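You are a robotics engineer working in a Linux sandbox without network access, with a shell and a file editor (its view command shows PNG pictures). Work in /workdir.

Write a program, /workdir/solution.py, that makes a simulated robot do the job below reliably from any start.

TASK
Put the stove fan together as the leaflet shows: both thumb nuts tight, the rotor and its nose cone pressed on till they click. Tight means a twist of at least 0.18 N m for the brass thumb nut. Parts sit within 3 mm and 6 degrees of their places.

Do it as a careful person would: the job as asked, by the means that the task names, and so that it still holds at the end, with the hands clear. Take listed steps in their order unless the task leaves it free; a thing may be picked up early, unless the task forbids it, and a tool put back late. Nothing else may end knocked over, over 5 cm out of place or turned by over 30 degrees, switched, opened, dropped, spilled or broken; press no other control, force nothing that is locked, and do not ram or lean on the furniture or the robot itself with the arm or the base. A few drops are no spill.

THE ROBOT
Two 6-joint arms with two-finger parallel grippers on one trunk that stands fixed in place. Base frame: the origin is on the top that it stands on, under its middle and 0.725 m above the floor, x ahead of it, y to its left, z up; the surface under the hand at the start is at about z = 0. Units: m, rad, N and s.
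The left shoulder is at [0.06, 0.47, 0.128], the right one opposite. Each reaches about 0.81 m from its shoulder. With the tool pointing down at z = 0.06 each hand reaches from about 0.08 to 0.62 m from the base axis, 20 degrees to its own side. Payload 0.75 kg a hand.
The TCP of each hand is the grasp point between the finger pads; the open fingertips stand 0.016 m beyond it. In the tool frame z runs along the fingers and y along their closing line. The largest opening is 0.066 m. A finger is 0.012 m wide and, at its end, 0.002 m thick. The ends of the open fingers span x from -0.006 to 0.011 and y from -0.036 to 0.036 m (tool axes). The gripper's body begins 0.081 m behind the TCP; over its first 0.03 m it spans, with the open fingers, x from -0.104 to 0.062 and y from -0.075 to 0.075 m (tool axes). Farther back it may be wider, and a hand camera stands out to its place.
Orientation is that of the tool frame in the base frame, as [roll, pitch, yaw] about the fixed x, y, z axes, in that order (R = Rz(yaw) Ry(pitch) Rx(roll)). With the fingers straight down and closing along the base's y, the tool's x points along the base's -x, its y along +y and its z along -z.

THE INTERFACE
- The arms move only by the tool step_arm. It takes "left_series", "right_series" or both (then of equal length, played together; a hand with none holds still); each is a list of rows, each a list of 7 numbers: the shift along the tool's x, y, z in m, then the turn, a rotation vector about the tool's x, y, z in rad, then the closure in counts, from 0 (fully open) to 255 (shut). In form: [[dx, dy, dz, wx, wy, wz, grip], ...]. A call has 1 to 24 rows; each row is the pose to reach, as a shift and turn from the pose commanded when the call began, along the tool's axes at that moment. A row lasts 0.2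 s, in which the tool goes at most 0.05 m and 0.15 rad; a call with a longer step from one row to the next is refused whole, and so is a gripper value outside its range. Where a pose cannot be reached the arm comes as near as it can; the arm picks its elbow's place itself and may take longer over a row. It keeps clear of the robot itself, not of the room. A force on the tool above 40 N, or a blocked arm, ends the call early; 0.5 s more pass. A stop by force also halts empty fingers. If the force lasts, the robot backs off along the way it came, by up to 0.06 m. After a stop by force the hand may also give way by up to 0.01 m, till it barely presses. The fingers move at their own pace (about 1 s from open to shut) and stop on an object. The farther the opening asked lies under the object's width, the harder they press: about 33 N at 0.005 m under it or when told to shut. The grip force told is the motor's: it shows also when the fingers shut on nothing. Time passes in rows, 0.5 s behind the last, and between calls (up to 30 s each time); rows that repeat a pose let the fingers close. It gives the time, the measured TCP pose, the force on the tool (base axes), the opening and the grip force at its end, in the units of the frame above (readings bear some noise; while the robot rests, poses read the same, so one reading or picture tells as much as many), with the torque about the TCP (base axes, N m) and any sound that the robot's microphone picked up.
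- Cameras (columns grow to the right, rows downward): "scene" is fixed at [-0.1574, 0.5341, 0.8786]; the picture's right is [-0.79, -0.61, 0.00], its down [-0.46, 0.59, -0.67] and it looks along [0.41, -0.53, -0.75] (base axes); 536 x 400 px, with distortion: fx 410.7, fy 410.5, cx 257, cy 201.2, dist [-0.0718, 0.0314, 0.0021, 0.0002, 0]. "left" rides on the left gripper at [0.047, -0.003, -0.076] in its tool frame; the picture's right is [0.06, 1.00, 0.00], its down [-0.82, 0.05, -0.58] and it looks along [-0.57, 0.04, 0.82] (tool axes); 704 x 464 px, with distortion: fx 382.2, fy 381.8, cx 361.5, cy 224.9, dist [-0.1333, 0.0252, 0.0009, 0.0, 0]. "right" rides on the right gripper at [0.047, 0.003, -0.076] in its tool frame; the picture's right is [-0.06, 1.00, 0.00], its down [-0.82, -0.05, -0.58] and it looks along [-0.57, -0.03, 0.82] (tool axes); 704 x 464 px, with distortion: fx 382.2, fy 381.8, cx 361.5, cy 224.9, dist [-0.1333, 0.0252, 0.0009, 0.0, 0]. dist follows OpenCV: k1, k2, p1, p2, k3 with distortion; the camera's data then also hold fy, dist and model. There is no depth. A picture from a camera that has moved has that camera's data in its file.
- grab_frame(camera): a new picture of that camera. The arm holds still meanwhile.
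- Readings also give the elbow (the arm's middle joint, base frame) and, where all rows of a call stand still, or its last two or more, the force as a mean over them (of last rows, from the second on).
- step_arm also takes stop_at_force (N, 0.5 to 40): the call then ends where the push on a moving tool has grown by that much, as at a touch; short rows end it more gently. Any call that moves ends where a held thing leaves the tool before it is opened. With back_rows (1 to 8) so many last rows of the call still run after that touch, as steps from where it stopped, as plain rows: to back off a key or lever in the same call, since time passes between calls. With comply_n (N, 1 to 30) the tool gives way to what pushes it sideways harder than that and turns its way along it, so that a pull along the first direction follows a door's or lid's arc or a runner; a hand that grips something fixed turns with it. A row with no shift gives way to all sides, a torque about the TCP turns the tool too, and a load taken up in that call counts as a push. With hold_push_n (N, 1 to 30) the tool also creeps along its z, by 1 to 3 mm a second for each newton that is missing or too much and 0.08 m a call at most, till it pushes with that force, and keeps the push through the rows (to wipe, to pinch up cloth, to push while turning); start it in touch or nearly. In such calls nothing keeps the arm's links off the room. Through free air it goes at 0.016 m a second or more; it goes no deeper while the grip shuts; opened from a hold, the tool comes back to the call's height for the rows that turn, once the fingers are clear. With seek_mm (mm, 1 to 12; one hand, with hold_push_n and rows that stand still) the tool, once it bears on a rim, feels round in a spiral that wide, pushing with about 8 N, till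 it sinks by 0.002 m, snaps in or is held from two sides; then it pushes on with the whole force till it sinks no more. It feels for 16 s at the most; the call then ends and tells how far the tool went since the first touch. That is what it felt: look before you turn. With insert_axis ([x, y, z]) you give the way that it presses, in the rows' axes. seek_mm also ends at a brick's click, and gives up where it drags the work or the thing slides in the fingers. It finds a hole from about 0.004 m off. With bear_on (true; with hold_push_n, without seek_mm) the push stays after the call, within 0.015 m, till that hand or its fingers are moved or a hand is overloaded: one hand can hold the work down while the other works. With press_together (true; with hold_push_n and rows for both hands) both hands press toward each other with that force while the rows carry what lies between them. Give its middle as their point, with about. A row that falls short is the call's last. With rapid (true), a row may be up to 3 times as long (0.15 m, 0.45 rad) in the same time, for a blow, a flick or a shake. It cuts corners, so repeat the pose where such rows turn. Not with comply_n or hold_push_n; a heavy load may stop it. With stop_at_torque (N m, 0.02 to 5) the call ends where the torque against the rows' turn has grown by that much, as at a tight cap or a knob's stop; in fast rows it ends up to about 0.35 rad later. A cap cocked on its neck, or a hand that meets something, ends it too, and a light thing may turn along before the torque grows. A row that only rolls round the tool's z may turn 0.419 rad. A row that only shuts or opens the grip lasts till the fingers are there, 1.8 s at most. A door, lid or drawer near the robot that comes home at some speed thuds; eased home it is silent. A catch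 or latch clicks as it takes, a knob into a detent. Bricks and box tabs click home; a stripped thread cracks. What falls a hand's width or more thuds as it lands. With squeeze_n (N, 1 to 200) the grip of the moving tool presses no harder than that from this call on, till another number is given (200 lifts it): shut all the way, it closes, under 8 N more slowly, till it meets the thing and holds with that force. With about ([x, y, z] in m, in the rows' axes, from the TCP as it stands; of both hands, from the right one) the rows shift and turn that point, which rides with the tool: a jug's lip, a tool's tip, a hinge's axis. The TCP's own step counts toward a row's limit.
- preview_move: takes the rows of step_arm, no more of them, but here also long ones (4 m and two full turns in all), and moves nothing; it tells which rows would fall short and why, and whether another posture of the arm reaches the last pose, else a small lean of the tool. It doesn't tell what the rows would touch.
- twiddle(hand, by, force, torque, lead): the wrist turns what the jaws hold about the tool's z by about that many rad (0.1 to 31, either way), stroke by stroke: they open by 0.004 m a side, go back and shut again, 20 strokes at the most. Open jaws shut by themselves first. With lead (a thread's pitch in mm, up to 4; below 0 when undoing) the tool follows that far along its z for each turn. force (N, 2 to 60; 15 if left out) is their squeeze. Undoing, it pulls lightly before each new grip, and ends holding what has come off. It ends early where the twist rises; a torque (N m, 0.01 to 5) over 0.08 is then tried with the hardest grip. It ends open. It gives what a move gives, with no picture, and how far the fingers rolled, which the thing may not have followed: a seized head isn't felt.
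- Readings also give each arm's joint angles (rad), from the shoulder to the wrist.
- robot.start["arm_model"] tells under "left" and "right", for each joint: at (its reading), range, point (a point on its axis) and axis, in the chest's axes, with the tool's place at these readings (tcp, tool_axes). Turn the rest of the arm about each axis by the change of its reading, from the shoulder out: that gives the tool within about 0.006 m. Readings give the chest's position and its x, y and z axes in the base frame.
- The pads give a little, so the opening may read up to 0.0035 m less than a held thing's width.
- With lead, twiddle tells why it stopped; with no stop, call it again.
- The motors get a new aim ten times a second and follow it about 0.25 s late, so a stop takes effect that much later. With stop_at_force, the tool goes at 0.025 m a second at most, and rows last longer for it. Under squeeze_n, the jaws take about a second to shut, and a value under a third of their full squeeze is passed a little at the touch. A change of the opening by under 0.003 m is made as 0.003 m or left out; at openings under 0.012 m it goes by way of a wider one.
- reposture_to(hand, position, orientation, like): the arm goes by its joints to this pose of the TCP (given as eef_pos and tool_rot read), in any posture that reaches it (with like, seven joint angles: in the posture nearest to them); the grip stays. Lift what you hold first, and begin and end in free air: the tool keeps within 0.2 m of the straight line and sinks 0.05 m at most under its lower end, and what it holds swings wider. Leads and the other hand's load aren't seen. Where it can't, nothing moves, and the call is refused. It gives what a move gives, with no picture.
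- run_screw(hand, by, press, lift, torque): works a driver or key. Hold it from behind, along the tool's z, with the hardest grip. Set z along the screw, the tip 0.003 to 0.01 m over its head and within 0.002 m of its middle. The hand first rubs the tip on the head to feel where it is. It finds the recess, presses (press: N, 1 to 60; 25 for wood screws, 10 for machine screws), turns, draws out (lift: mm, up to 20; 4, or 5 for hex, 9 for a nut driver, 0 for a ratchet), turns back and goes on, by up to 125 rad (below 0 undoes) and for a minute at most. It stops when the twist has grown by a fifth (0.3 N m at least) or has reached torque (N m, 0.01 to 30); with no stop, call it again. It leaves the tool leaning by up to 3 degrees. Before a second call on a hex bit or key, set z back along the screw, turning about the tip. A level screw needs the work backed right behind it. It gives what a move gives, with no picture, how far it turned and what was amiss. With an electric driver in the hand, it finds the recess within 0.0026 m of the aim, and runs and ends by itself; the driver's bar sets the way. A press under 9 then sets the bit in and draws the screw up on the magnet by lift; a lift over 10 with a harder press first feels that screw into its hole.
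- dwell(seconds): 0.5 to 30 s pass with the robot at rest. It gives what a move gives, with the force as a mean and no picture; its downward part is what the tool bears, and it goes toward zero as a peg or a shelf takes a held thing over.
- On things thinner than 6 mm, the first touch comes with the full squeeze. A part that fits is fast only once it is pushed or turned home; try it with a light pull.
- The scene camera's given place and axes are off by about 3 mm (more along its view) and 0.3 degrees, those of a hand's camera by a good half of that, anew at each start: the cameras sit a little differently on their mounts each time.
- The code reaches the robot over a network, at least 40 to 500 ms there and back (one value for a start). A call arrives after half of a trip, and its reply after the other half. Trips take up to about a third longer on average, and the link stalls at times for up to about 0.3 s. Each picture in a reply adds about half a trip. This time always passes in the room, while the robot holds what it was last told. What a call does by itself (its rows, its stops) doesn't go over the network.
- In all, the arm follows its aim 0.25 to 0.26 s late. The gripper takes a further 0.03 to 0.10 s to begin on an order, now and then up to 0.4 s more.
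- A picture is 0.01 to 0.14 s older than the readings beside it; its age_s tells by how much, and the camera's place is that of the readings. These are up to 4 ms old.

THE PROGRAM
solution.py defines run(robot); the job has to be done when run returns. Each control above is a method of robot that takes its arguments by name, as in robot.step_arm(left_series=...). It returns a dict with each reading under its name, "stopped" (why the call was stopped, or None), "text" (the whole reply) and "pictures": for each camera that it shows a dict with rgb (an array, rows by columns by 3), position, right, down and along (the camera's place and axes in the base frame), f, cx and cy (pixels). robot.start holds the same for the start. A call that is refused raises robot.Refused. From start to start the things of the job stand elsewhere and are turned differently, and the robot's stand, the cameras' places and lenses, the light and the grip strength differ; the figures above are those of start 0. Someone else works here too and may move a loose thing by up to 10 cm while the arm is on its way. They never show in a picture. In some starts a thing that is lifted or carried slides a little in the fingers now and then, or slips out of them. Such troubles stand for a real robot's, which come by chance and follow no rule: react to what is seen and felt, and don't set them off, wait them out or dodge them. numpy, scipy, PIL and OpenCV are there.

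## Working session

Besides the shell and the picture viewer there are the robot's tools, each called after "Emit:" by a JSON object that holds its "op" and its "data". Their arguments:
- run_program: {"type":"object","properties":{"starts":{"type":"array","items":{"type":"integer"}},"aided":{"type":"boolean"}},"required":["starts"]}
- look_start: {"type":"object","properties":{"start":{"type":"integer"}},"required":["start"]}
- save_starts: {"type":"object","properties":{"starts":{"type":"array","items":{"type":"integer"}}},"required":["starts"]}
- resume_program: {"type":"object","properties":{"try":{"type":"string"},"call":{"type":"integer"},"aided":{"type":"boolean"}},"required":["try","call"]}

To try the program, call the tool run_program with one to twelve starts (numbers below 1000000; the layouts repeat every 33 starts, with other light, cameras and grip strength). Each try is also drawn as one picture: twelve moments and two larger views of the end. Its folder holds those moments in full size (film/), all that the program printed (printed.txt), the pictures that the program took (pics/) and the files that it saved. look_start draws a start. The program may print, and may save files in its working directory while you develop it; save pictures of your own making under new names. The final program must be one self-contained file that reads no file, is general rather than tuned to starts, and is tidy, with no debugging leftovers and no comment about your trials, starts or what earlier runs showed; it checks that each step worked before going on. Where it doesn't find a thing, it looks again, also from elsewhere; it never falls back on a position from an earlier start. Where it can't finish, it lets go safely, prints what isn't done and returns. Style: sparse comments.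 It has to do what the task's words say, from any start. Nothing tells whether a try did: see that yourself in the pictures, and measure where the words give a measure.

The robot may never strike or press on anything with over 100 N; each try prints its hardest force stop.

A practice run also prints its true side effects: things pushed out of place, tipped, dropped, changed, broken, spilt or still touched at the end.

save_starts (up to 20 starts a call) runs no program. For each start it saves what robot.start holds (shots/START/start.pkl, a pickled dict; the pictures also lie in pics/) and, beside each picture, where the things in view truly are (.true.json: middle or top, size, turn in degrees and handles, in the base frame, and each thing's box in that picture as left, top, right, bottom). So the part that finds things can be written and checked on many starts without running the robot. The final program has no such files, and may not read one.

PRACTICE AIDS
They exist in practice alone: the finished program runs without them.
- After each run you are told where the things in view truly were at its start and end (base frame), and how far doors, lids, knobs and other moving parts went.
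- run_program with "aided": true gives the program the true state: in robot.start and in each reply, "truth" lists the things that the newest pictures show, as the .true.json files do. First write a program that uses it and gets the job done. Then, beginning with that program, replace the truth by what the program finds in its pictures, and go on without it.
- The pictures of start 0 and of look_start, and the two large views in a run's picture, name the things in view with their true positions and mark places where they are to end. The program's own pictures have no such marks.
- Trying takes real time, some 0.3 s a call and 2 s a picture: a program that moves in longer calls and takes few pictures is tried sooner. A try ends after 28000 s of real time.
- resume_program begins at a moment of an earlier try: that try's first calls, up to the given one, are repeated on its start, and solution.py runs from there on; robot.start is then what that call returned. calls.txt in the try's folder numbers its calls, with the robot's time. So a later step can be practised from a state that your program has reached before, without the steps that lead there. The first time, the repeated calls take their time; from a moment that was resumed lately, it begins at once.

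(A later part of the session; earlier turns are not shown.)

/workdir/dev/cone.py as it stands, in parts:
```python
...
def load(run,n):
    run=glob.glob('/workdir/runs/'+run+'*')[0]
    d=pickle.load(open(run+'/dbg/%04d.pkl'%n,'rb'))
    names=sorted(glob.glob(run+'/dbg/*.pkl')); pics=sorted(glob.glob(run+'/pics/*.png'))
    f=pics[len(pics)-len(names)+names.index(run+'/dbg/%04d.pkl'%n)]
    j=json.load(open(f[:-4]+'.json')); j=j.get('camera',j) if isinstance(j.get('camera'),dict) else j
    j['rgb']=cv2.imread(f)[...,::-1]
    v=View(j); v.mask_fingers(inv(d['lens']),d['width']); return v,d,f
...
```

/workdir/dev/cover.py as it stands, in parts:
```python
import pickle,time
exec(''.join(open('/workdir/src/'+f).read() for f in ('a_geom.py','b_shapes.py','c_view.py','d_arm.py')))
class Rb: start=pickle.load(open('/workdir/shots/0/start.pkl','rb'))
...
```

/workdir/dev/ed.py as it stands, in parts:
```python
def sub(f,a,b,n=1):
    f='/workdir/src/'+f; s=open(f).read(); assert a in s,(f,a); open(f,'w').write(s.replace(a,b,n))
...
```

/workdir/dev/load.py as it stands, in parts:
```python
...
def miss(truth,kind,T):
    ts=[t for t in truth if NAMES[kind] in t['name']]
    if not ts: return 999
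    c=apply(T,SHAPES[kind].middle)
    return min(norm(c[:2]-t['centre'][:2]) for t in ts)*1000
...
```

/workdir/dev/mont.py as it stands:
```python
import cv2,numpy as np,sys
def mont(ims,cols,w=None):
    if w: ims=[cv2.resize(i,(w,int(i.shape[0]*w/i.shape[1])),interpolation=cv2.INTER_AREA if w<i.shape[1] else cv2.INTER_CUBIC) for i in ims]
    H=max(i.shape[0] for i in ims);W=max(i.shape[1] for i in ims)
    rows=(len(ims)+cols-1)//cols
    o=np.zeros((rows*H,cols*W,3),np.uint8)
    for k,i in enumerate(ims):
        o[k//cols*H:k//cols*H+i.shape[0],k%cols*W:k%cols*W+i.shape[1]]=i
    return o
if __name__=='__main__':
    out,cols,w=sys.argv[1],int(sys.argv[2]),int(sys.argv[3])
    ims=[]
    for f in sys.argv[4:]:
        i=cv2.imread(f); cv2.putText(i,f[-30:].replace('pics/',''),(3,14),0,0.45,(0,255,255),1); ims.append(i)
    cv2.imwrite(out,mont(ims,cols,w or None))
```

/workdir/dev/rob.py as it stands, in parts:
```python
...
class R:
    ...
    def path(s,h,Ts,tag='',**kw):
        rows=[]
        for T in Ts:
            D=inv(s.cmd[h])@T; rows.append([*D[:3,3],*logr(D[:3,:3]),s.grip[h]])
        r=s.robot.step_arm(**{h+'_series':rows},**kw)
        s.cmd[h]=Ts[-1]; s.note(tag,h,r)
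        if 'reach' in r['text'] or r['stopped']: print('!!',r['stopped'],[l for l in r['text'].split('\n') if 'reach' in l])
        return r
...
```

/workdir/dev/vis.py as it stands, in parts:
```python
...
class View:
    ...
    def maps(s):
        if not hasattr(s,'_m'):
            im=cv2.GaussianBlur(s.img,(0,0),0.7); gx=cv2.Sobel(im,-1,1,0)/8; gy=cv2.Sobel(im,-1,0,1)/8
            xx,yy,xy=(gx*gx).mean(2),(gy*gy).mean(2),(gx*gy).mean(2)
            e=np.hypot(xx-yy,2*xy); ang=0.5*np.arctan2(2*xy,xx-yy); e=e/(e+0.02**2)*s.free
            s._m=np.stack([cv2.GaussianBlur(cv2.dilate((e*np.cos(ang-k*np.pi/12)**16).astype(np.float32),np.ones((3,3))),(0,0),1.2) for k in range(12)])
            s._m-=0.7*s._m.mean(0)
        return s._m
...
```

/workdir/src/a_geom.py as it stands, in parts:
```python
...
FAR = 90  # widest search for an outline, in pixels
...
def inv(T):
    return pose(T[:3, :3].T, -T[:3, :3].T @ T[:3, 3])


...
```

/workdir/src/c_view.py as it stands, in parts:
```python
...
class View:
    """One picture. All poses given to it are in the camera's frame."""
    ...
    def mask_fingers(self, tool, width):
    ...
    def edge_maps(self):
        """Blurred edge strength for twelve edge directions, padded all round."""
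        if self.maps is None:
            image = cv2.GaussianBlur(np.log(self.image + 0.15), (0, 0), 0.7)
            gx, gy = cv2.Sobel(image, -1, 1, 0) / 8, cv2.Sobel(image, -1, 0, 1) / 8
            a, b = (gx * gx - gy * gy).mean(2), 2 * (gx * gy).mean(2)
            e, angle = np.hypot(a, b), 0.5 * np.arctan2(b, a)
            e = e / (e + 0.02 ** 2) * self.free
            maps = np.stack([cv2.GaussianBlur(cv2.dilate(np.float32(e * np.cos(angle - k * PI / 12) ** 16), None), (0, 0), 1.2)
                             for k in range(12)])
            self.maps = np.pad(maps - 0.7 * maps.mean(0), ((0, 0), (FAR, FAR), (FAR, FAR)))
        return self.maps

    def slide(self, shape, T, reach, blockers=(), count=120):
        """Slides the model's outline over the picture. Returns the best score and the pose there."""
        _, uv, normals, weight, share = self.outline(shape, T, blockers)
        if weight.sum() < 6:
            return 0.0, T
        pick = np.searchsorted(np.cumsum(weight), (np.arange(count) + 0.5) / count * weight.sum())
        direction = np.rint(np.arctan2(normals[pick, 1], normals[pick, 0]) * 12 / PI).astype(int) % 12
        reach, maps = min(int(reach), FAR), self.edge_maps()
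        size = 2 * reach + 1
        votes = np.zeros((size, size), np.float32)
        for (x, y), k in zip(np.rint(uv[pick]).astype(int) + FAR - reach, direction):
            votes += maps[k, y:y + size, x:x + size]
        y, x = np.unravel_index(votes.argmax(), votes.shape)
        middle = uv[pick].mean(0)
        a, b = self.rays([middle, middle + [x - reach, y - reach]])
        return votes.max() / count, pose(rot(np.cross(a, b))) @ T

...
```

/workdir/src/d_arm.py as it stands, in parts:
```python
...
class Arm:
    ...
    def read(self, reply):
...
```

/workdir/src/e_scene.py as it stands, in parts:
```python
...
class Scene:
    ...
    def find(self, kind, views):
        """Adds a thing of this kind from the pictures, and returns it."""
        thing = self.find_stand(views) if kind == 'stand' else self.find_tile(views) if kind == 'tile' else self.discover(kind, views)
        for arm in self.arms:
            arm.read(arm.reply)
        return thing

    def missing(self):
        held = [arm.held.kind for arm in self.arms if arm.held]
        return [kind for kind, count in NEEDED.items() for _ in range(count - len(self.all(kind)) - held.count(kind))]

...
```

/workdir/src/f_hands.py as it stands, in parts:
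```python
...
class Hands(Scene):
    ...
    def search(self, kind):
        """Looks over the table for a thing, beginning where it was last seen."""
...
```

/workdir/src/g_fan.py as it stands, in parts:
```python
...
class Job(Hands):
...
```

```bash
cd /workdir; cat src/g_fan.py src/tail_dev.py; cat mk.sh src/mk.sh dev/p.sh 2>/dev/null
```

```text
# ---------------------------------------------------------------- the job

STUD = 0.036
FAN = Shape([box(-60, 60, -43, 43, 0, 8), box(-35, 35, -24, 24, 0, 110), box(-81, 81, -42, 24, 100, 180)], step=500)
# kind: height of its seat on the stand, height at which it must find its way in, turns that fit,
# height at which it hovers, height below which it is in, opening of the fingers to let go
SEATS = {'tile': (0.108, 0.110, np.arange(4) * PI / 2, 0.119, 0.1093, 0.012),
         'sink': (0.112, 0.174, (0, PI), 0.182, 0.171, 0.016),
         'motor': (0.1325, 0.1375, (0,), 0.151, 0.1353, 0.007),
         'strap': (0.1455, 0.174, (0, PI), 0.182, 0.171, 0.006),
         'spacer': (0.1499, 0.174, np.arange(12) * PI / 6, 0.182, 0.171, 0.014),
         'nut': (0.1639, 0.174, np.arange(12) * PI / 6, 0.182, 0.1728, 0.014)}
TIGHT = 0.4  # at the wrist's motor, whose own friction takes up to 0.1 N m of it
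AXLES = {'rotor': 0.0144, 'cone': 0.0074}  # length of the pin that each goes on
SPIRAL = np.array([(0, 0), (0, 0), (0, -1), (1, 0), (-1, 0), (0, 1), (1.2, -1.2), (-1.2, -1.2), (1.2, 1.2), (-1.2, 1.2)]) * MM
PATIENCE = 2
LEAD = 0.001 / (2 * PI)  # of the studs' thread, per rad
STROKE = 2.8
FLATS = PI / 4  # of a thumb nut


class Job(Hands):
    surveyed = sited = tangled = False

    def survey(self):
        views = []
        for arm in self.arms:
            arm.jump(self.lookout(arm, *LOOKOUTS[-1]))
        for arm in self.arms:
            for spot in LOOKOUTS:
                arm.jump(self.lookout(arm, *spot))
                views.append(arm.photograph(self.belief))
        DBG('survey', views)
        for kind in self.missing():
            self.find(kind, views)
        self.surveyed = True

    def in_the_way(self, site):
        """The loose things that the fan would cover or screen if it stood at the site."""
        self.stand.present = False
        near = [t for t in self.things if t.kind in GRASPS and norm(t.T[:2, 3] - site[:2, 3]) < 0.22]
        found = [t for t in near if FAN.distance(apply(inv(site) @ t.T, t.shape.P)).min() < 0.015
                 or not self.options(t, extra=[(FAN, site)])]
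        self.stand.present = True
        return found

    def place_stand(self):
        """Stands the stand where both arms reach it, with the dial toward the right arm."""
        stand = self.stand
        sites = [shift(x, y) for x in (0.18, 0.2, 0.22, 0.24) for y in (0, -0.02, 0.02)]
        site = min(sites, key=lambda T: len(self.in_the_way(T)) + 5 * norm(T[:2, 3] - [0.2, 0]))
        DBG('site', site[:2, 3], [t.kind for t in self.in_the_way(site)])
        for thing in self.in_the_way(site):
            self.shift_aside(thing, lambda T: FAN.distance(apply(inv(site) @ T, thing.shape.P)).min() > 0.04
                             and self.options(thing, T, extra=[(FAN, site)]))

        def ways(T):
            return [(cost + second, arm, hold) for cost, arm, hold in self.options(stand, T)
                    for second in [self.access(arm, stand, site, hold)[0]] if second]
        if not ways(stand.T):
            self.shift_aside(stand, ways)
        _, arm, hold = min(ways(stand.T), key=lambda w: w[0])
        self.pick(arm, stand, hold)
        self.set_down(arm, site)
        self.sited = True

    def inspect(self, arm, seat, hold):
        """Looks at the fan with the empty hand, from where that hand will work."""
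        self.take_over(arm)
        arm.set_fingers(OPEN)
        self.belief.shake(self.fan, np.array([1, 1, 0, 0, 0, 10]) * 1e-3)
        tool = seat @ inv(hold)
        for offset in (shift(0.0, -0.03 * -arm.side, 0), np.eye(4)):
            T = offset @ tool
            T[2, 3] = 0.225
            self.travel(arm, arm.reach(T))
            self.confirm(arm, self.stand)

    def seat(self, kind, x, a, z=None):
        """Where a part belongs, by the part that guides it."""
        guide = self.all('sink')[0] if kind == 'motor' else self.stand
        T = upright(guide.T)
        T = pose(about(2, yaw(T) + PI * (abs(wrap(yaw(T) - yaw(self.stand.T))) > 2)), T[:3, 3]) @ shift(x) @ turn(2, a)
        T[2, 3] = SEATS[kind][0] if z is None else z
        return T

    def ways_to_fit(self, thing, x, T=None):
        """Awkwardness, arm, pose in the hand and turn on the fan for each way to carry a part straight to its seat."""
        ways = []
        for cost, arm, hold in self.options(thing, T)[:8]:
            for a in SEATS[thing.kind][2]:
                tool = self.seat(thing.kind, x, a) @ inv(hold)
                across = abs(tool[:3, 1] @ self.stand.T[:3, 1]) > 0.9
                q = arm.reach(shift(z=SEATS[thing.kind][3] - SEATS[thing.kind][0] + 0.025) @ tool)
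                if q is not None and q[2] > 0.5 and abs(q[5]) < 2.8 and across != (thing.kind in ('motor', 'strap')):
                    ways.append((cost + 0.3 * abs(q[5] + (thing.kind == 'nut')) + 0.5 * (tool[0, 0] > 0.7), arm, hold, a))
        return sorted(ways, key=lambda w: w[0])

    def bring(self, kind, x=0.0):
        """Picks a part up and lets it hover over its seat. Returns the arm and the part's turn on the fan."""
        thing = min(self.loose(kind), key=lambda t: (self.ways_to_fit(t, x) or [[99]])[0][0])
        if not self.ways_to_fit(thing, x):
            self.shift_aside(thing, lambda T: self.ways_to_fit(thing, x, T))
        _, arm, hold, a = self.ways_to_fit(thing, x)[0]
        self.inspect(arm, self.seat(kind, x, a), hold)
        self.pick(arm, thing, hold)
        self.hoist(arm)
        self.travel(arm, arm.reach(self.seat(kind, x, a, max(SEATS[kind][3] + 0.022, 0.2)) @ inv(arm.hold)))
        self.check_hold(arm)
        return arm, a

    def lead_in(self, arm, x, a):
        """Lowers the held part into the mouth of its seat, trying places round about till it goes in."""
        kind = arm.held.kind
        _, mouth, _, hover, inside, _ = SEATS[kind]
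        snug = kind in ('tile', 'motor')
        for aside in SPIRAL * (0.7 if snug else 1.1):
            arm.line(arm.tool(arm.hover(self.seat(kind, x, a, mouth) @ inv(arm.hold), arm.hold[:3, 3], hover - mouth)))
            self.look(arm, self.stand)
            arm.settle(shift(*aside) @ self.seat(kind, x, a, mouth) @ inv(arm.hold), arm.hold[:3, 3], 0.0003 if snug else 0.0006, 0.012)
            DBG('aimed', self, arm, self.seat(kind, x, a, mouth))
            arm.lower(inside - 0.005, arm.hold[:3, 3], 5)
            self.belief.shake(self.fan, np.array([1, 1, 0, 0, 0, 10]) * 1e-3)
            self.look(arm, self.stand)
            DBG('in', kind, untwist(inv(self.seat(kind, x, a, inside)) @ arm.tool() @ arm.hold))
            if (arm.tool() @ arm.hold)[2, 3] < inside:
                return
        raise Failed(f'the {kind} does not go in')

    def mount(self, thing, T, x, sigma=PLAY):
        thing.T, thing.present, thing.mounted, thing.place = T, True, True, x
        self.belief.tie(thing, self.stand, sigma)

    def fitted(self, kind, x):
        return next((t for t in self.all(kind) if t.mounted and t.place == x), None)

    def fit_part(self, kind, x):
        rest, mouth, _, _, _, spare = SEATS[kind]
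        arm, a = self.bring(kind, x)
        thing = arm.held
        self.lead_in(arm, x, a)
        if mouth - rest > 0.01:
            arm.line(self.seat(kind, x, a, rest + 0.005) @ inv(arm.hold), 0.004)
            if arm.lower(rest - 0.004, arm.hold[:3, 3], 6) > 0.008:
                raise Failed(f'the {kind} does not go all the way down')
        DBG('seated', kind, untwist(inv(self.seat(kind, x, a)) @ arm.tool() @ arm.hold))
        self.release(arm, spare, 0.222 - arm.tool()[2, 3])
        self.mount(thing, self.seat(kind, x, a), x, np.array([1, 1, 2, 25, 25, 20]) * 1e-3)
        self.watch(arm, thing)
        off = untwist(inv(self.seat(kind, x, a)) @ thing.T)
        DBG('result', kind, off)
        if norm(off[:2]) > 0.0025 or off[2] > 0.004 or norm(off[3:]) > 0.1:
            thing.mounted = False
            raise Failed(f'the {kind} does not sit right')
        self.mount(thing, self.seat(kind, x, a) @ shift(*off[:2] / 2), x)
        self.sight(self.view, thing)

    def watch(self, arm, *parts):
        """Finds the fan again after it may have been dragged a little."""
        self.belief.shake(self.fan, np.array([2, 2, 0, 0, 0, 30]) * 1e-3)
        self.confirm(arm, self.stand, *parts)

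    def take_nut(self, arm, nut):
        """Grips a nut on its stud by two flats, with the wrist wound back for a stroke."""
        hold = next(self.holds(nut))
        facings = [turn(2, k * FLATS) @ inv(hold) for k in range(8)]
        facing = min(((q[5], k) for k, F in enumerate(facings) for q in [arm.reach(upright(nut.T) @ F)]
                      if q is not None and q[5] > -STROKE - 0.05))[1]

        def goal():
            return upright(nut.T) @ facings[facing]

        if norm((arm.tool() @ hold - nut.T)[:3, 3]) > 0.02:
            self.take_over(arm)
            arm.set_fingers(OPEN)
            self.travel(arm, self.above(arm, goal(), 0.045))
            self.watch(arm, nut)
            arm.set_fingers(0.042)
            arm.line(arm.tool(arm.hover(goal(), PADS, 0.007)))
        else:
            arm.roll(arm.reach(goal())[5] - arm.q[5])
        self.watch(arm, nut)
        arm.descend(goal(), 0.007, 0.0008, 3)
        DBG('regrip', untwist(inv(goal()) @ arm.tool()), nut.T[2, 3] - SEATS['nut'][0], self.stand.T[:2, 3], yaw(self.stand.T))
        arm.set_fingers(0)
        if abs(arm.width - GRASPS['nut'][1] + 0.001) > 0.004:
            raise Failed('the nut is not between the fingers')

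    def let_nut_go(self, arm, nut, turned):
        """Opens and lifts the fingers a little, and notes where the nut's flats now are."""
        hold = next(self.holds(nut))
        nut.T = pose(about(2, yaw(arm.tool() @ hold)), nut.T[:3, 3] - LEAD * turned * UP)
        self.belief.loosen(nut.rows, np.array([0.1, 0.1, 0.3, 1, 1, 0]) * 1e-3)
        arm.relax()
        arm.set_fingers(0.042)
        arm.line(arm.tool(arm.hover(nut.T @ inv(hold), PADS, 0.007)))

    def run_down(self, x):
        """Starts a nut on its stud and turns it down to just over its spacer, so that the sink stays level."""
        nut = self.fitted('nut', x)
        if nut:
            arm = self.right
            self.take_nut(arm, nut)
        else:
            arm, a = self.bring('nut', x)
            self.lead_in(arm, x, a)
            nut, arm.held, arm.load = arm.held, None, 0.0
            self.mount(nut, self.seat('nut', x, 0, (arm.tool() @ arm.hold)[2, 3]), x, PLAY * [1, 1, 7, 5, 5, 0.1])
        for _ in range(14):
            start = arm.q[5]
            arm.send([arm.pressing(-1.0 * UP)] * 2)
            snug = arm.roll(np.clip((nut.T[2, 3] - SEATS['nut'][0] - 0.0008) / LEAD, 0.1, STROKE - start), 0.3, stop_at_torque=0.15)
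            DBG('stroke', arm.q[5] - start, snug, np.array(arm.reply[arm.name + '_ft_torque']), arm.width)
            self.let_nut_go(arm, nut, arm.q[5] - start)
            if nut.T[2, 3] - SEATS['nut'][0] < (0.002 if snug else 0.001):
                nut.run_down = True
                return self.hoist(arm, 0.045)
            self.take_nut(arm, nut)
        raise Failed('a thumb nut does not run down')

    def tighten(self, x, torque):
        """Turns a nut, holding the fan down by it, until the wrist bears this torque."""
        arm, nut = self.right, self.fitted('nut', x)
        for _ in range(5):
            self.take_nut(arm, nut)
            start, borne = arm.q[5], [0, 0]
            arm.send([arm.pressing(-9 * UP)] * 3)
            while np.mean(borne[-2:]) < torque and arm.q[5] < STROKE - 0.3:
                arm.roll(0.025 if len(borne) < 5 or borne[-1] > torque else np.interp(borne[-1], [0.1, 0.15, 0.3], [0.3, 0.15, 0.08]), 0.06)
                borne.append(GAINS[5] * (arm.command[5] - arm.q[5]))
                DBG('wring', arm.q[5] - start, borne[-1], arm.reply[arm.name + '_ft_torque'][2], arm.reply[arm.name + '_force'][2] / 1e3, arm.width)
            self.let_nut_go(arm, nut, arm.q[5] - start)
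            if np.mean(borne[-2:]) >= torque:
                self.watch(arm, nut)
                DBG('tight', nut.T[2, 3] - SEATS['nut'][0], self.stand.T[:2, 3], yaw(self.stand.T))
                if nut.T[2, 3] - SEATS['nut'][0] < 0.0025:
                    nut.twist = torque
                    return self.hoist(arm, 0.045)
        raise Failed('a thumb nut does not come tight')

    def axle(self, kind):
        """Where the rotor or the cone belongs."""
        T = pose(self.stand.T[:3, :3] @ about(0, PI / 2), apply(self.all('motor')[0].T, np.array([0, -0.0266, 0.014])))
        if kind == 'cone':
            T[:3, 3] = apply(self.all('rotor')[0].T, 0.0246 * UP)
        return T

    def level_tool(self, kind, hold, gap, aside=(0, 0)):
        """The tool's pose, camera aslant, with the part on its axle and this gap to its place."""
        x = inv(hold)[:3, 0]
        return self.axle(kind) @ shift(*aside, gap) @ turn(2, 0.8 - np.arctan2(x[1], x[0])) @ inv(hold)

    def behind(self, gap):
        """The left hand's pose with its fingertips this far from the back of the sink."""
        return upright(self.stand.T) @ shift(0, 0.02 + FINGERTIP + gap, 0.14) @ turn(0, PI / 2) @ turn(2, -PI / 2)

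    def gap(self, kind):
        """How far the part in the right hand is from its place."""
        off = (inv(self.axle(kind)) @ self.right.tool() @ self.right.hold)[:3, 3]
        DBG('gap', kind, off)
        return off[2]

    def follow_fan(self, sigma):
        self.belief.shake(self.fan, np.array(sigma) * 1e-3)
        for arm in self.arms:
            self.look(arm, self.stand)

    def both(self, commands, rows):
        """Moves both arms at once. Returns the larger of their forces."""
        series = {}
        for arm, command in zip(self.arms, commands):
            series.update(arm.series(list(np.linspace(arm.command, command, rows + 1)[1:]) + [command] * 3))
        reply = self.left.robot.step_arm(**series)
        for arm, command in zip(self.arms, commands):
            arm.finish(reply, command, may_stop=True)
        if reply['stopped']:
            raise Failed(f"the press was stopped: {reply['stopped']}")
        return max(norm(reply.get(arm.name + '_mean force', reply[arm.name + '_force'])) for arm in self.arms)

    def thread(self, kind):
        """Holds the part before its axle while the left hand rocks the fan into it. Returns the left hand's pose at the upright fan."""
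        arm, depth = self.right, AXLES[kind]
        for aside in SPIRAL:
            arm.settle(self.level_tool(kind, arm.hold, depth + 0.0015, aside), arm.hold[:3, 3], 0.0005, 0.02, -0.0005, True)
            short, backing, at_rest = self.gap(kind) - depth, self.behind(0), self.belief.save()
            for reach in (0.003, 0.0055, 0.008):
                self.left.line(backing @ shift(z=short + reach), 0.0015)
                self.follow_fan([1, 2, 1, 20, 3, 10])
                DBG('rock', reach, np.array(self.left.reply['left_force']) / 1e3)
                if self.gap(kind) < depth - 0.0033:
                    return backing
                if self.left.reply['left_force'] @ backing[:3, 2] < -8:
                    break
            self.left.line(backing @ shift(z=-0.002), 0.002)
            self.belief.restore(at_rest)
            self.follow_fan([1, 1, 0, 0, 0, 10])
        raise Failed(f'the {kind} does not go on')

    def squeeze(self, backing):
        """Presses with the right hand against the left, harder and harder, till it clicks."""
        left, right = self.arms
        start = right.tool() @ shift(z=(inv(backing) @ left.tool())[2, 3] + 0.001)
        goals = left.joints(backing), right.joints(start)
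        self.both([arm.aim(q, np.sign(q - arm.q)) for arm, q in zip(self.arms, goals)], 6)
        along = start[:3, 2]
        for force in np.arange(2.0, 36, 2):
            if right.clicked:
                break
            ahead = right.joints(start @ shift(z=(inv(start) @ right.tool())[2, 3]))
            felt = self.both([left.pressing(-force * along, q=goals[0]), right.pressing(force * along, q=ahead)], 2)
            DBG('squeeze', int(force), np.array(left.reply['left_mean force']) / 1e3, np.array(left.reply['right_mean force']) / 1e3, untwist(inv(start) @ right.tool()), (left.tool() - backing)[:3, 3], right.width)
            if felt > 33.5:
                break
        self.both([arm.aim(arm.q, 0) for arm in self.arms], 6)

    def press_on(self, kind):
        arm, part, depth = self.right, self.loose(kind)[0], AXLES[kind]
        if not self.options(part, arms=[arm]):
            self.shift_aside(part, lambda T: self.options(part, T, [arm]))
        hold = self.options(part, arms=[arm])[0][2]
        self.take_over(arm)
        self.travel(arm, arm.reach(self.level_tool(kind, hold, depth + 0.045)))
        self.watch(arm)
        arm.line(self.level_tool(kind, hold, depth + 0.012))
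        self.confirm(arm, self.stand)
        arm.line(self.level_tool(kind, hold, depth + 0.045))
        self.pick(arm, part, hold)
        self.hoist(arm)
        self.travel(arm, arm.reach(self.level_tool(kind, arm.hold, depth + 0.045)))
        self.check_hold(arm)
        self.travel(self.left, self.left.reach(self.behind(0.06)))
        for gap in (0.025, 0.008, 0.003):
            self.confirm(self.left, self.stand)
            self.left.line(self.behind(gap), 0.2 * gap + 0.001)
        for gap in (0.02, 0.005, 0.002):
            self.look(arm, self.stand)
            arm.line(self.level_tool(kind, arm.hold, depth + gap), 0.2 * gap + 0.001)
        self.look(arm, self.stand)
        arm.clicked = False
        self.squeeze(self.thread(kind))
        self.follow_fan([1, 2, 1, 20, 3, 10])
        DBG('clicked', arm.clicked, self.gap(kind))
        if not arm.clicked:
            raise Failed(f'the {kind} does not click')
        spin = yaw(inv(self.axle(kind)) @ arm.tool() @ arm.hold)
        self.mount(part, self.axle(kind) @ turn(2, spin), 0, np.array([0.5, 0.5, 1.5, 10, 10, 100 * (kind == 'rotor')]) * 1e-3)
        arm.held, arm.load = None, 0.0
        arm.set_fingers(0.045)
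        for hand in self.arms[::-1]:
            hand.line(hand.tool() @ shift(z=-0.045))
        arm.set_fingers(OPEN)
        self.belief.shake(self.fan, np.array([1, 2, 1, 20, 3, 10]) * 1e-3)
        self.belief.level(self.stand)
        self.watch(arm, part)
        DBG('pressed', (inv(self.axle(kind)) @ part.T)[:3, 3])

    def get_clear(self):
        for arm in self.arms[::-1]:
            self.withdraw(arm)
        if self.stand:
            self.belief.level(self.stand)
        self.tangled = False

    def steps(self):
        """What is still to do, in order: the step's name, its method and the method's arguments."""
        if self.tangled:
            yield 'getting the hands clear', self.get_clear
        if not self.surveyed:
            yield 'looking over the table', self.survey
        for kind in self.missing():
            yield f'finding the {kind}', self.search, kind
        for arm in self.arms:
            if arm.held:
                yield f'putting the {arm.held.kind} back', self.put_back, arm
        if not self.sited:
            yield 'setting up the stand', self.place_stand
        for kind, x in (('tile', 0), ('sink', 0), ('motor', 0), ('strap', 0), ('spacer', STUD), ('spacer', -STUD)):
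            if not self.fitted(kind, x):
                yield f'fitting the {kind}', self.fit_part, kind, x
        for x in (STUD, -STUD):
            if not getattr(self.fitted('nut', x), 'run_down', False):
                yield 'running a thumb nut down', self.run_down, x
        for x, torque in ((-STUD, TIGHT / 2), (STUD, TIGHT), (-STUD, TIGHT)):
            if getattr(self.fitted('nut', x), 'twist', 0) < torque:
                yield 'tightening a thumb nut', self.tighten, x, torque
        for kind in AXLES:
            if not self.fitted(kind, 0):
                yield f'pressing the {kind} on', self.press_on, kind

    def work(self):
        """Does the steps, taking up again what went wrong, till all is done or one step has failed too often."""
        failures = Counter()
        for name, method, *arguments in iter(lambda: next(self.steps(), None), None):
            DBG('step', self, name)
            try:
                method(*arguments)
            except Exception as trouble:
                print(f'Trouble while {name}: {trouble}')
                DBG('trouble', trouble)
                self.tangled = True
                if isinstance(trouble, Lost):
                    self.forget(trouble.thing)
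                failures[name] += 1
                if failures[name] > PATIENCE:
                    return

    def leave(self):
        """Sets down whatever is still held and takes both hands away."""
        for arm in self.arms[::-1]:
            for move in (self.withdraw, self.put_back, self.park):
                try:
                    if arm.held or move != self.put_back:
                        move(arm)
                except Exception as trouble:
                    print(f'Trouble while taking the {arm.name} hand away: {trouble}')


def run(robot):
    job = Job(robot)
    job.work()
    job.leave()
    job.tangled = False
    left = list(dict.fromkeys(name for name, *_ in job.steps()))
    print('Not done: ' + ', '.join(left) if left else 'The stove fan is put together.')

import pickle, os, time, traceback, sys
np.set_printoptions(precision=1,suppress=True,linewidth=220)
class Rec:
    def __init__(s,robot): s.r=robot; s.n=0; s.start=robot.start; s.Refused=robot.Refused; s.truth=robot.start.get('truth'); s.seen=set()
    def __getattr__(s,name):
        f=getattr(s.r,name)
        def g(**kw):
            s.n+=1
            try: r=f(**kw)
            except s.Refused as e: print(s.n,'REFUSED',name,e); raise
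            if r.get('truth'): s.truth=r['truth']
            if name!='grab_frame':
                for l in r['text'].split('\n'):
                    if l and not l.startswith(('time_s','left_','right_','chest','left joints','right joints')): print('   [%d] %s'%(s.n,l[:300]))
            return r
        return g
REC=None; NPIC=[0]
def draw(view,items):
    im=cv2.resize(((view.rgb[...,::-1]/255.)**0.75*255).astype(np.uint8),None,fx=2,fy=2,interpolation=cv2.INTER_CUBIC)
    for k,(sh,T) in enumerate(items):
        for u in view.outline(sh,T,[o for o in items if o[1] is not T])[1]: cv2.circle(im,tuple(np.rint((u*2+.5)*16).astype(int)),12,[(0,255,0),(0,0,255),(255,128,0),(255,0,255),(0,255,255)][k%5],-1,cv2.LINE_AA,4)
    return np.ascontiguousarray(im[::-1,::-1])
def DBG(tag,*a):
    n=REC.n
    if tag in('study','hold'):
        job,view=a[:2]; arm=view.arm; back=inv(arm.eye())
        items=[(t.shape,back@t.T) for t in job.things if t.kind!='leaflet' and norm((back@t.T)[:3,3])<0.45 and (back@t.T)[2,3]>0.02]
        if tag=='hold': items=[(arm.held.shape,a[3])]+items; print(n,'hold',arm.held.kind,'%.2f'%a[4],untwist(arm.lens()@a[3]@inv(arm.hold))*1e3,'w %.1f'%(arm.width*1e3))
        else:
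            if arm.held: items=[(arm.held.shape,inv(arm.lens())@arm.hold)]+items
            print(n,'look',arm.name,' '.join('%s %.2f'%(t.kind,s) for t,s in a[2].items() if s))
        os.makedirs('dbg',exist_ok=True); cv2.imwrite('dbg/%04d.jpg'%n,draw(view,items))
        pickle.dump(dict(tag=tag,q=view.q,width=arm.width,arm=arm.name,lens=arm.lens(),eye=arm.eye(),things=[(t.kind,t.T,t.mounted) for t in job.things],held=arm.held and arm.held.kind,hold=arm.hold,found=a[3] if tag=='hold' else None),open('dbg/%04d.pkl'%n,'wb'))
    elif tag=='lag':
        arm=a[0]
        if arm.command is not None:
            W=np.r_[arm.reply[arm.name+'_force'],arm.reply[arm.name+'_ft_torque']]
            open('lag.txt','a').write(' '.join(map(str,[n,arm.side,*arm.q,*arm.command,*(arm.command-arm.aim(arm.q,0)),*(-W@arm.point_jacobian(arm.q,np.zeros(3))),*W,*gravity(arm.q,arm.load)]))+'\n')
    elif tag=='survey':
        out=[dict(pic=dict(rgb=v.rgb,f=v.f[0],fy=v.f[1],cx=v.c[0],cy=v.c[1],dist=v.k),q=v.q,width=0.066,arm=v.arm.name,mount=v.arm.mount) for v in a[0]]
        pickle.dump((REC.start,out),open('survey%d.pkl'%n,'wb'))
    elif tag=='cand': print('   cand',a[0],(a[1][:2,3]*1e3).round(),'%.2f'%a[2])
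    elif tag=='step':
        job=a[0]; job.view=None
        for arm in job.arms: arm.robot=None; arm.reply={key:v for key,v in arm.reply.items() if key!='pictures'}
        pickle.dump((job,0,REC.n),open('ck%04d.pkl'%n,'wb'))
        for arm in job.arms: arm.robot=REC
        print('=====',a[1],'call',n,flush=True)
    elif tag=='trouble':
        print('   at',' < '.join('%s:%d'%(f.name,f.lineno) for f in traceback.extract_tb(a[0].__traceback__)[::-1][:6]),type(a[0]).__name__)
    elif tag=='aimed':
        job,arm,T=a; print(n,'aimed',untwist(inv(T)@arm.tool()@arm.hold)*1e3)
    else: print('  ' if tag in('settle','lower') else '',n,tag,*[np.round(np.asarray(x)*1e3,1) if isinstance(x,(np.ndarray,float)) else x for x in a])
def run(robot):
    global REC
    REC=Rec(robot); sys.modules[__name__]=sys.modules.get(__name__) or type(sys)(__name__); sys.modules[__name__].__dict__.update(globals())
    if RESUME:
        job,first,REC.n=pickle.load(open(RESUME,'rb'))
        for arm in job.arms: arm.robot=REC
        for t in job.belief.members:
            if isinstance(t,Thing): t.shape=SHAPES[t.kind]
    else: job=Job(REC)
    out=sys.stdout; sys.stdout=open('log.txt','w',buffering=1)
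    try:
        job.work(); job.leave(); job.tangled=False
        left=list(dict.fromkeys(name for name,*_ in job.steps())); print('END',left[:2])
    finally:
        sys.stdout=out
    print(''.join(l[:110].rstrip()+'\n' for l in open('log.txt') if l.startswith(('Trouble','END')))[-500:])
cd /workdir/src; (cat [a-h]_*.py; echo "RESUME='$2'"; cat $1) > ../solution.py; python3 -c "import ast;ast.parse(open('/workdir/solution.py').read())"
# p.sh RUNPREFIX [grep -v pattern]: condensed log
f=$(ls -d /workdir/runs/$1* | tail -1)
grep -v -e cand $f/log.txt | awk '/ lower /{l=l" "$3"/"$4; next} / settle /{s++; last=$0; next} {if(s){print "     settle x"s": "last; s=0} if(l!=""){print "     lower"l; l=""} print}' | cut -c1-${2:-170}
```

```bash
cd /workdir; ls runs | tail -30; ls runs/025_start5 | head -40; cat dev/ed.py; cat dev/dbg.py; cat dev/load.py dev/t3.py
```

```text
010_start9
011_start22
011_start9
012_start22
012_start9
013_start1
013_start12
013_start16
013_start20
013_start27
013_start31
013_start4
013_start6
014_start27
015_start12
016_start12
017_start12
018_start12
019_start12
020_start12
021_start12
022_start12
023_start12
024_start12
025_start0
025_start1
025_start2
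025_start3
025_start4
025_start5
calls.txt
ck0000.pkl
ck0042.pkl
ck0065.pkl
ck0109.pkl
ck0169.pkl
ck0207.pkl
ck0252.pkl
ck0295.pkl
ck0335.pkl
ck0427.pkl
ck0478.pkl
ck0482.pkl
ck0493.pkl
ck0502.pkl
ck0507.pkl
ck0546.pkl
ck0550.pkl
ck0590.pkl
ck0594.pkl
ck0604.pkl
dbg
film
film.png
lag.txt
log.txt
pics
printed.txt
solution.py
survey42.pkl
survey546.pkl
survey590.pkl
def sub(f,a,b,n=1):
    f='/workdir/src/'+f; s=open(f).read(); assert a in s,(f,a); open(f,'w').write(s.replace(a,b,n))
def cut(f,a,b,new):
    f='/workdir/src/'+f; s=open(f).read(); i=s.index(a); j=s.index(b,i+1) if b else len(s); open(f,'w').write(s[:i]+new+s[j:])
import sys,cv2,glob
sys.path.insert(0,'/workdir/dev')
from mont import mont
run=sorted(glob.glob('/workdir/runs/'+sys.argv[1]+'*'))[-1]; ims=[]
for a in sys.argv[2].split(','):
    crop=a.endswith('c'); n=int(a.rstrip('c')); im=cv2.imread(run+'/dbg/%04d.jpg'%n)
    if crop: im=im[400:928,284:1084].copy()
    cv2.putText(im,a,(5,30),0,1,(0,255,255),2); ims.append(im)
cols=int(sys.argv[3]) if len(sys.argv)>3 else min(len(ims),2)
cv2.imwrite('/workdir/view/m1.png',mont(ims,cols,min(1500//cols,800)))
import pickle,time,sys,glob,os
sys.path.insert(0,'/workdir/dev')
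from mont import mont
def DBG(*a): pass
for f in sorted(glob.glob('/workdir/src/[a-h]_*.py')): exec(compile(open(f).read(),f,'exec'))
np.set_printoptions(precision=1,suppress=True,linewidth=200)
def draw(view,items,size=None,pad=25,gamma=0.7,zoom=1):
    pts=[view.outline(sh,T,[o for o in items if o[1] is not T])[1] for sh,T in items]
    a=np.vstack(pts); h,w=view.rgb.shape[:2]
    if len(a)==0 or not size: a=np.array([[0,0],[w,h]])
    x0,y0=np.maximum(a.min(0)-pad,0).astype(int); x1,y1=np.minimum(a.max(0)+pad,[w,h]).astype(int)
    if size: zoom=size/max(x1-x0,y1-y0)
    im=cv2.resize(((view.rgb[y0:y1,x0:x1,::-1]/255.)**gamma*255).astype(np.uint8),None,fx=zoom,fy=zoom,interpolation=cv2.INTER_CUBIC)
    for p,col in zip(pts,[(0,255,0),(0,0,255),(255,128,0),(255,0,255),(0,255,255)]*5):
        for u in p: cv2.circle(im,tuple(np.rint(((u-[x0,y0]+.5)*zoom-.5)*16).astype(int)),10,col,-1,cv2.LINE_AA,4)
    return np.ascontiguousarray(im[::-1,::-1])
NAMES={'stand':'stand','rotor':'rotor','tile on rest':'tile rest','rest':'tile rest','tile':'electric tile','leaflet':'leaflet','sink':'sink','motor':'fan motor','strap':'strap','nut':'nut','spacer':'spacer','cone':'cone'}
def miss(truth,kind,T):
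    ts=[t for t in truth if NAMES[kind] in t['name']]
    if not ts: return 999
    c=apply(T,SHAPES[kind].middle)
    return min(norm(c[:2]-t['centre'][:2]) for t in ts)*1000
def survey(run):
    st,vs=pickle.load(open(run+'/survey.pkl','rb'))
    class Rb: start=st
    sc=Scene(Rb); views=[]
    for d in vs:
        v=View(d['pic']); v.arm=getattr(sc,d['arm']); v.q=d['q']; v.arm.mount=d['mount']; v.mask_fingers(inv(d['mount']),d['width']); views.append(v)
    return st,sc,views
exec(open('/workdir/dev/load.py').read())
def DBG(tag,*a):
    if tag!='cand': print(tag,*a)
for run in sys.argv[1:]:
    st,sc,views=survey(run); print(run); sc.__class__=Job
    for kind,(n,*_) in WANTED.items():
        for i in range(n): t=sc.discover(kind,views); print(kind,None if t is None else round(miss(st['truth'],kind,t.T)),end='; ')
    sc.stand=sc.all('stand')[0]; sc.find_dial(views); print(np.degrees(yaw(sc.stand.T)),[t['yaw'] for t in st['truth'] if 'stand' in t['name']])
    for a in sc.arms: print([sc.lookout(a,*l) is not None for l in LOOKOUTS].count(False),end=' ')
    t0=time.time()
    print([(x,y,[t.kind for t in sc.in_the_way(shift(x,y))]) for x in (0.18,0.22) for y in (0,)],time.time()-t0, len(sc.options(sc.stand)))
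```

```bash
cd /workdir/dev; cat >> load.py <<'E'
def survey(run,name='survey42.pkl',start=None):
    st,vs=pickle.load(open(run+'/'+name,'rb'))
    class Rb: start=st
    sc=Job(Rb); views=[]
    for d in vs:
        v=View(d['pic']); v.arm=getattr(sc,d['arm']); v.q=d['q']; v.arm.mount=d['mount']; v.mask_fingers(inv(d['mount']),d['width']); views.append(v)
    return st,sc,views
def truth_of(run):
    import json,re
    s=int(re.search(r'start(\d+)',run).group(1))%33; out={}
    for f in glob.glob('/workdir/shots/%d/pics/*.true.json'%s):
        j=json.load(open(f))
        for t in (j if isinstance(j,list) else j['things']): out[t['name']]=t
    return list(out.values())
E
ls ../shots/4 ../shots/4/pics; head -c 900 ../shots/4/pics/*scene*.true.json; echo; tail -5 ../runs/025_start4/log.txt; cat ../runs/025_start4/printed.txt | tail; tail -3 ../runs/025_start4/calls.txt; ls ../runs/*/survey*.pkl
```

```text
../shots/4:
pics
start.pkl

../shots/4/pics:
000_left.json
000_left.png
000_left.true.json
000_right.json
000_right.png
000_right.true.json
000_scene.json
000_scene.png
000_scene.true.json
{"time_s": 0.0, "things": [{"name": "stove fan stand", "centre": [0.489, -0.157, 0.087], "size": [0.12, 0.085, 0.175], "yaw": 102.0, "tilt": 0, "foot_top_z": [0.0, 0.175], "box": [350, 162, 414, 231]}, {"name": "thermoelectric tile", "centre": [0.203, 0.324, 0.016], "size": [0.04, 0.04, 0.004], "yaw": -111.0, "tilt": 0, "foot_top_z": [0.014, 0.018], "box": [154, 149, 173, 164]}, {"name": "finned heat sink", "centre": [0.152, 0.023, 0.028], "size": [0.16, 0.04, 0.057], "yaw": -4.0, "tilt": 0, "foot_top_z": [0.0, 0.057], "box": [188, 206, 257, 265]}, {"name": "fan motor", "centre": [0.34, 0.189, 0.014], "size": [0.028, 0.028, 0.053], "yaw": -114.0, "tilt": 90, "foot_top_z": [0.0, 0.028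], "box": [228, 149, 248, 165]}, {"name": "motor strap", "centre": [0.354, 0.317, 0.009], "size": [0.092, 0.022, 0.019], "yaw": -117.0, "tilt": 0, "foot_top_z": [0.0, 0.019], "box": [203, 123, 218, 147]}, {"n
   cand tile on rest [186.   9.] 0.33
   cand tile on rest [346. 150.] 0.19
   cand tile on rest [370. 285.] 0.26
   cand tile on rest [ 292. -318.] 0.20
 42 tile on rest 881.9
40 38.7 s grab_frame
41 40.7 s reposture_to
42 40.8 s grab_frame
../runs/013_start1/survey.pkl
../runs/013_start12/survey.pkl
../runs/013_start16/survey.pkl
../runs/013_start20/survey.pkl
../runs/013_start27/survey.pkl
../runs/013_start31/survey.pkl
../runs/013_start4/survey.pkl
../runs/013_start6/survey.pkl
../runs/014_start27/survey.pkl
../runs/015_start12/survey.pkl
../runs/025_start0/survey42.pkl
../runs/025_start1/survey42.pkl
../runs/025_start2/survey42.pkl
../runs/025_start2/survey537.pkl
../runs/025_start2/survey579.pkl
../runs/025_start2/survey624.pkl
../runs/025_start3/survey42.pkl
../runs/025_start4/survey42.pkl
../runs/025_start5/survey42.pkl
../runs/025_start5/survey546.pkl
../runs/025_start5/survey590.pkl
```

```bash
cd /workdir/dev; export OMP_NUM_THREADS=1 OPENBLAS_NUM_THREADS=1; cat > t4.py <<'E'
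exec(open('/workdir/dev/load.py').read())
import resource
for run in sys.argv[1:]:
    run,name=os.path.split(run)
    st,sc,views=survey(run,name); truth=truth_of(run); print(run[-12:],end=' ')
    for kind in sc.missing():
        t0=time.time(); t=sc.find(kind,views)
        print(kind,None if t is None else round(miss(truth,kind,t.T)),'(%.0fs)'%(time.time()-t0),end='; ',flush=True)
    print('MB',resource.getrusage(0).ru_maxrss//1000)
E
timeout 500 python3 t4.py ../runs/025_start4/survey42.pkl & timeout 500 python3 t4.py ../runs/025_start2/survey42.pkl > /tmp/o2; wait; cat /tmp/o2
```

```text
s/025_start4 stand 4 (9s); rotor 24 (1s); tile 6 (1s); leaflet 8 (3s); sink 5 (2s); motor 4 (1s); strap 6 (1s); nut 6 (1s); nut 218 (0s); spacer 170 (1s); spacer 7 (1s); cone 346 (1s); MB 828
s/025_start2 stand 4 (9s); rotor 19 (0s); tile 3 (2s); leaflet 5 (3s); sink 4 (2s); motor 4 (1s); strap 4 (1s); nut 70 (1s); nut 70 (0s); spacer 3 (1s); spacer 461 (1s); cone 363 (1s); MB 826
```

```bash
cd /workdir/dev; python3 - <<'E'
s=open('load.py').read()
s=s.replace("out[t['name']]=t","out[t['name'],tuple(t['centre'])]=t")
open('load.py','w').write(s)
E
python3 - <<'E'
exec(open('/workdir/dev/load.py').read())
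for s in (2,4):
    for t in truth_of('start%d'%s): print(s,t['name'],t['centre'],t['size'],t['yaw'])
from collections import Counter
print(Counter(t['name'] for s in range(33) for t in truth_of('start%d'%s)))
E
```

```text
2 stove fan stand [0.218, 0.003, 0.087] [0.12, 0.085, 0.175] 73.0
2 thermoelectric tile [0.242, 0.316, 0.016] [0.04, 0.04, 0.004] -81.0
2 finned heat sink [0.362, 0.047, 0.028] [0.16, 0.04, 0.057] -58.0
2 fan motor [0.27, 0.175, 0.014] [0.028, 0.028, 0.053] -86.0
2 motor strap [0.405, 0.255, 0.009] [0.092, 0.022, 0.019] 111.0
2 steel spacer [0.144, 0.268, 0.007] [0.015, 0.015, 0.014] 53.0
2 steel spacer [0.401, -0.112, 0.007] [0.015, 0.015, 0.014] 60.0
2 brass thumb nut [0.445, -0.124, 0.008] [0.026, 0.026, 0.016] 36.0
2 brass thumb nut [0.495, -0.17, 0.008] [0.026, 0.026, 0.016] -8.0
2 three-vaned rotor [0.35, -0.274, 0.016] [0.142, 0.126, 0.032] 92.0
2 nose cone [0.203, -0.384, 0.01] [0.022, 0.022, 0.019] 125.0
2 leaflet [0.569, 0.184, 0.118] [0.42, 0.235, 0.236] -89.0
2 tile rest [0.242, 0.316, 0.007] [0.06, 0.07, 0.014] -81.0
4 stove fan stand [0.489, -0.157, 0.087] [0.12, 0.085, 0.175] 102.0
4 thermoelectric tile [0.203, 0.324, 0.016] [0.04, 0.04, 0.004] -111.0
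4 finned heat sink [0.152, 0.023, 0.028] [0.16, 0.04, 0.057] -4.0
4 fan motor [0.34, 0.189, 0.014] [0.028, 0.028, 0.053] -114.0
4 motor strap [0.354, 0.317, 0.009] [0.092, 0.022, 0.019] -117.0
4 steel spacer [0.363, -0.11, 0.007] [0.015, 0.015, 0.014] 78.0
4 steel spacer [0.346, -0.281, 0.007] [0.015, 0.015, 0.014] -81.0
4 brass thumb nut [0.32, -0.219, 0.008] [0.026, 0.026, 0.016] 78.0
4 brass thumb nut [0.264, -0.013, 0.008] [0.026, 0.026, 0.016] 169.0
4 three-vaned rotor [0.248, -0.348, 0.016] [0.142, 0.126, 0.032] 177.0
4 nose cone [0.289, -0.12, 0.01] [0.022, 0.022, 0.019] 13.0
4 leaflet [0.569, 0.182, 0.118] [0.42, 0.235, 0.236] -94.0
4 tile rest [0.203, 0.324, 0.007] [0.06, 0.07, 0.014] -111.0
Counter({'brass thumb nut': 66, 'steel spacer': 64, 'stove fan stand': 33, 'thermoelectric tile': 33, 'finned heat sink': 33, 'fan motor': 33, 'motor strap': 33, 'three-vaned rotor': 33, 'nose cone': 33, 'tile rest': 33, 'leaflet': 31, 'fountain cover': 7})
```

```bash
cd /workdir/dev; export OMP_NUM_THREADS=1 OPENBLAS_NUM_THREADS=1; python3 - <<'E'
exec(open('/workdir/dev/load.py').read())
for s in range(33):
    for t in truth_of('start%d'%s):
        if 'fountain' in t['name']: print(s,t['name'],t['centre'],t['size'],t['yaw'])
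E
python3 - <<'E'
from ed import sub
sub('c_view.py',"self.maps = np.pad(maps - 0.7 * maps.mean(0), ((0, 0), (FAR, FAR), (FAR, FAR)))","self.maps = np.pad(np.rint(100 * (maps - 0.7 * maps.mean(0))).astype(np.int8), ((0, 0), (FAR, FAR), (FAR, FAR)))")
sub('c_view.py',"votes = np.zeros((size, size), np.float32)","votes = np.zeros((size, size), np.int16)")
sub('c_view.py',"return votes.max() / count,","return votes.max() / count / 100,")
E
R=../runs; timeout 500 python3 t4.py $R/025_start{0,1,2,3,4,5}/survey42.pkl > /tmp/o1 & timeout 500 python3 t4.py $R/013_start{6,12,16,20,27,31}/survey.pkl > /tmp/o2; wait; cat /tmp/o1 /tmp/o2 | sed 's/ ([0-9]*s)//g'
```

```text
0 fountain cover [0.245, -0.62, 0.013] [0.176, 0.176, 0.026] -90.0
3 fountain cover [0.245, -0.62, 0.013] [0.176, 0.176, 0.026] -90.0
17 fountain cover [0.245, -0.62, 0.013] [0.176, 0.176, 0.026] -90.0
20 fountain cover [0.195, -0.67, 0.013] [0.176, 0.176, 0.026] -90.0
23 fountain cover [0.245, -0.62, 0.013] [0.176, 0.176, 0.026] -90.0
24 fountain cover [0.245, -0.62, 0.013] [0.176, 0.176, 0.026] -90.0
25 fountain cover [0.245, -0.62, 0.013] [0.176, 0.176, 0.026] -90.0
s/025_start0 stand 7; rotor 23; tile 13; leaflet 16; sink 8; motor 12; strap 13; nut 10; nut 10; spacer 16; spacer 13; cone 787; MB 437
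s/025_start1 stand 9; rotor 20; tile 11; leaflet 14; sink 9; motor 8; strap 10; nut 11; nut 12; spacer 12; spacer 12; cone 12; MB 470
s/025_start2 stand 4; rotor 19; tile 3; leaflet 5; sink 4; motor 4; strap 4; nut 4; nut 4; spacer 3; spacer 3; cone 363; MB 478
s/025_start3 stand 6; rotor 12; tile 7; leaflet 10; sink 9; motor 7; strap 8; nut 9; nut 11; spacer 10; spacer 7; cone 11; MB 486
s/025_start4 stand 4; rotor 24; tile 6; leaflet 9; sink 5; motor 4; strap 6; nut 6; nut 7; spacer 6; spacer 7; cone 346; MB 494
s/025_start5 stand 4; rotor 5; tile 5; leaflet 5; sink 7; motor 6; strap 5; nut 6; nut 7; spacer 5; spacer 6; cone 866; MB 494
s/013_start6 stand 7; rotor 27; tile 8; leaflet 9; sink 8; motor 7; strap 7; nut 8; nut 8; spacer 7; spacer 5; cone 359; MB 436
/013_start12 stand 5; rotor 27; tile 6; leaflet 999; sink 5; motor 8; strap 3; nut 8; nut 7; spacer 5; spacer 9; cone 9; MB 470
/013_start16 stand 3; rotor 23; tile 2; leaflet 2; sink 2; motor 4; strap 3; nut 3; nut 3; spacer 2; spacer 2; cone 1; MB 482
/013_start20 stand 4; rotor 28; tile 7; leaflet 9; sink 8; motor 7; strap 8; nut 7; nut 8; spacer 8; spacer 8; cone 8; MB 482
/013_start27 stand 3; rotor 3; tile 5; leaflet 3; sink 4; motor 5; strap 6; nut 4; nut 4; spacer 6; spacer 6; cone 6; MB 482
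/013_start31 stand 3; rotor 28; tile 2; leaflet 4; sink 3; motor 4; strap 2; nut 6; nut 7; spacer 4; spacer 4; cone 524; MB 482
```

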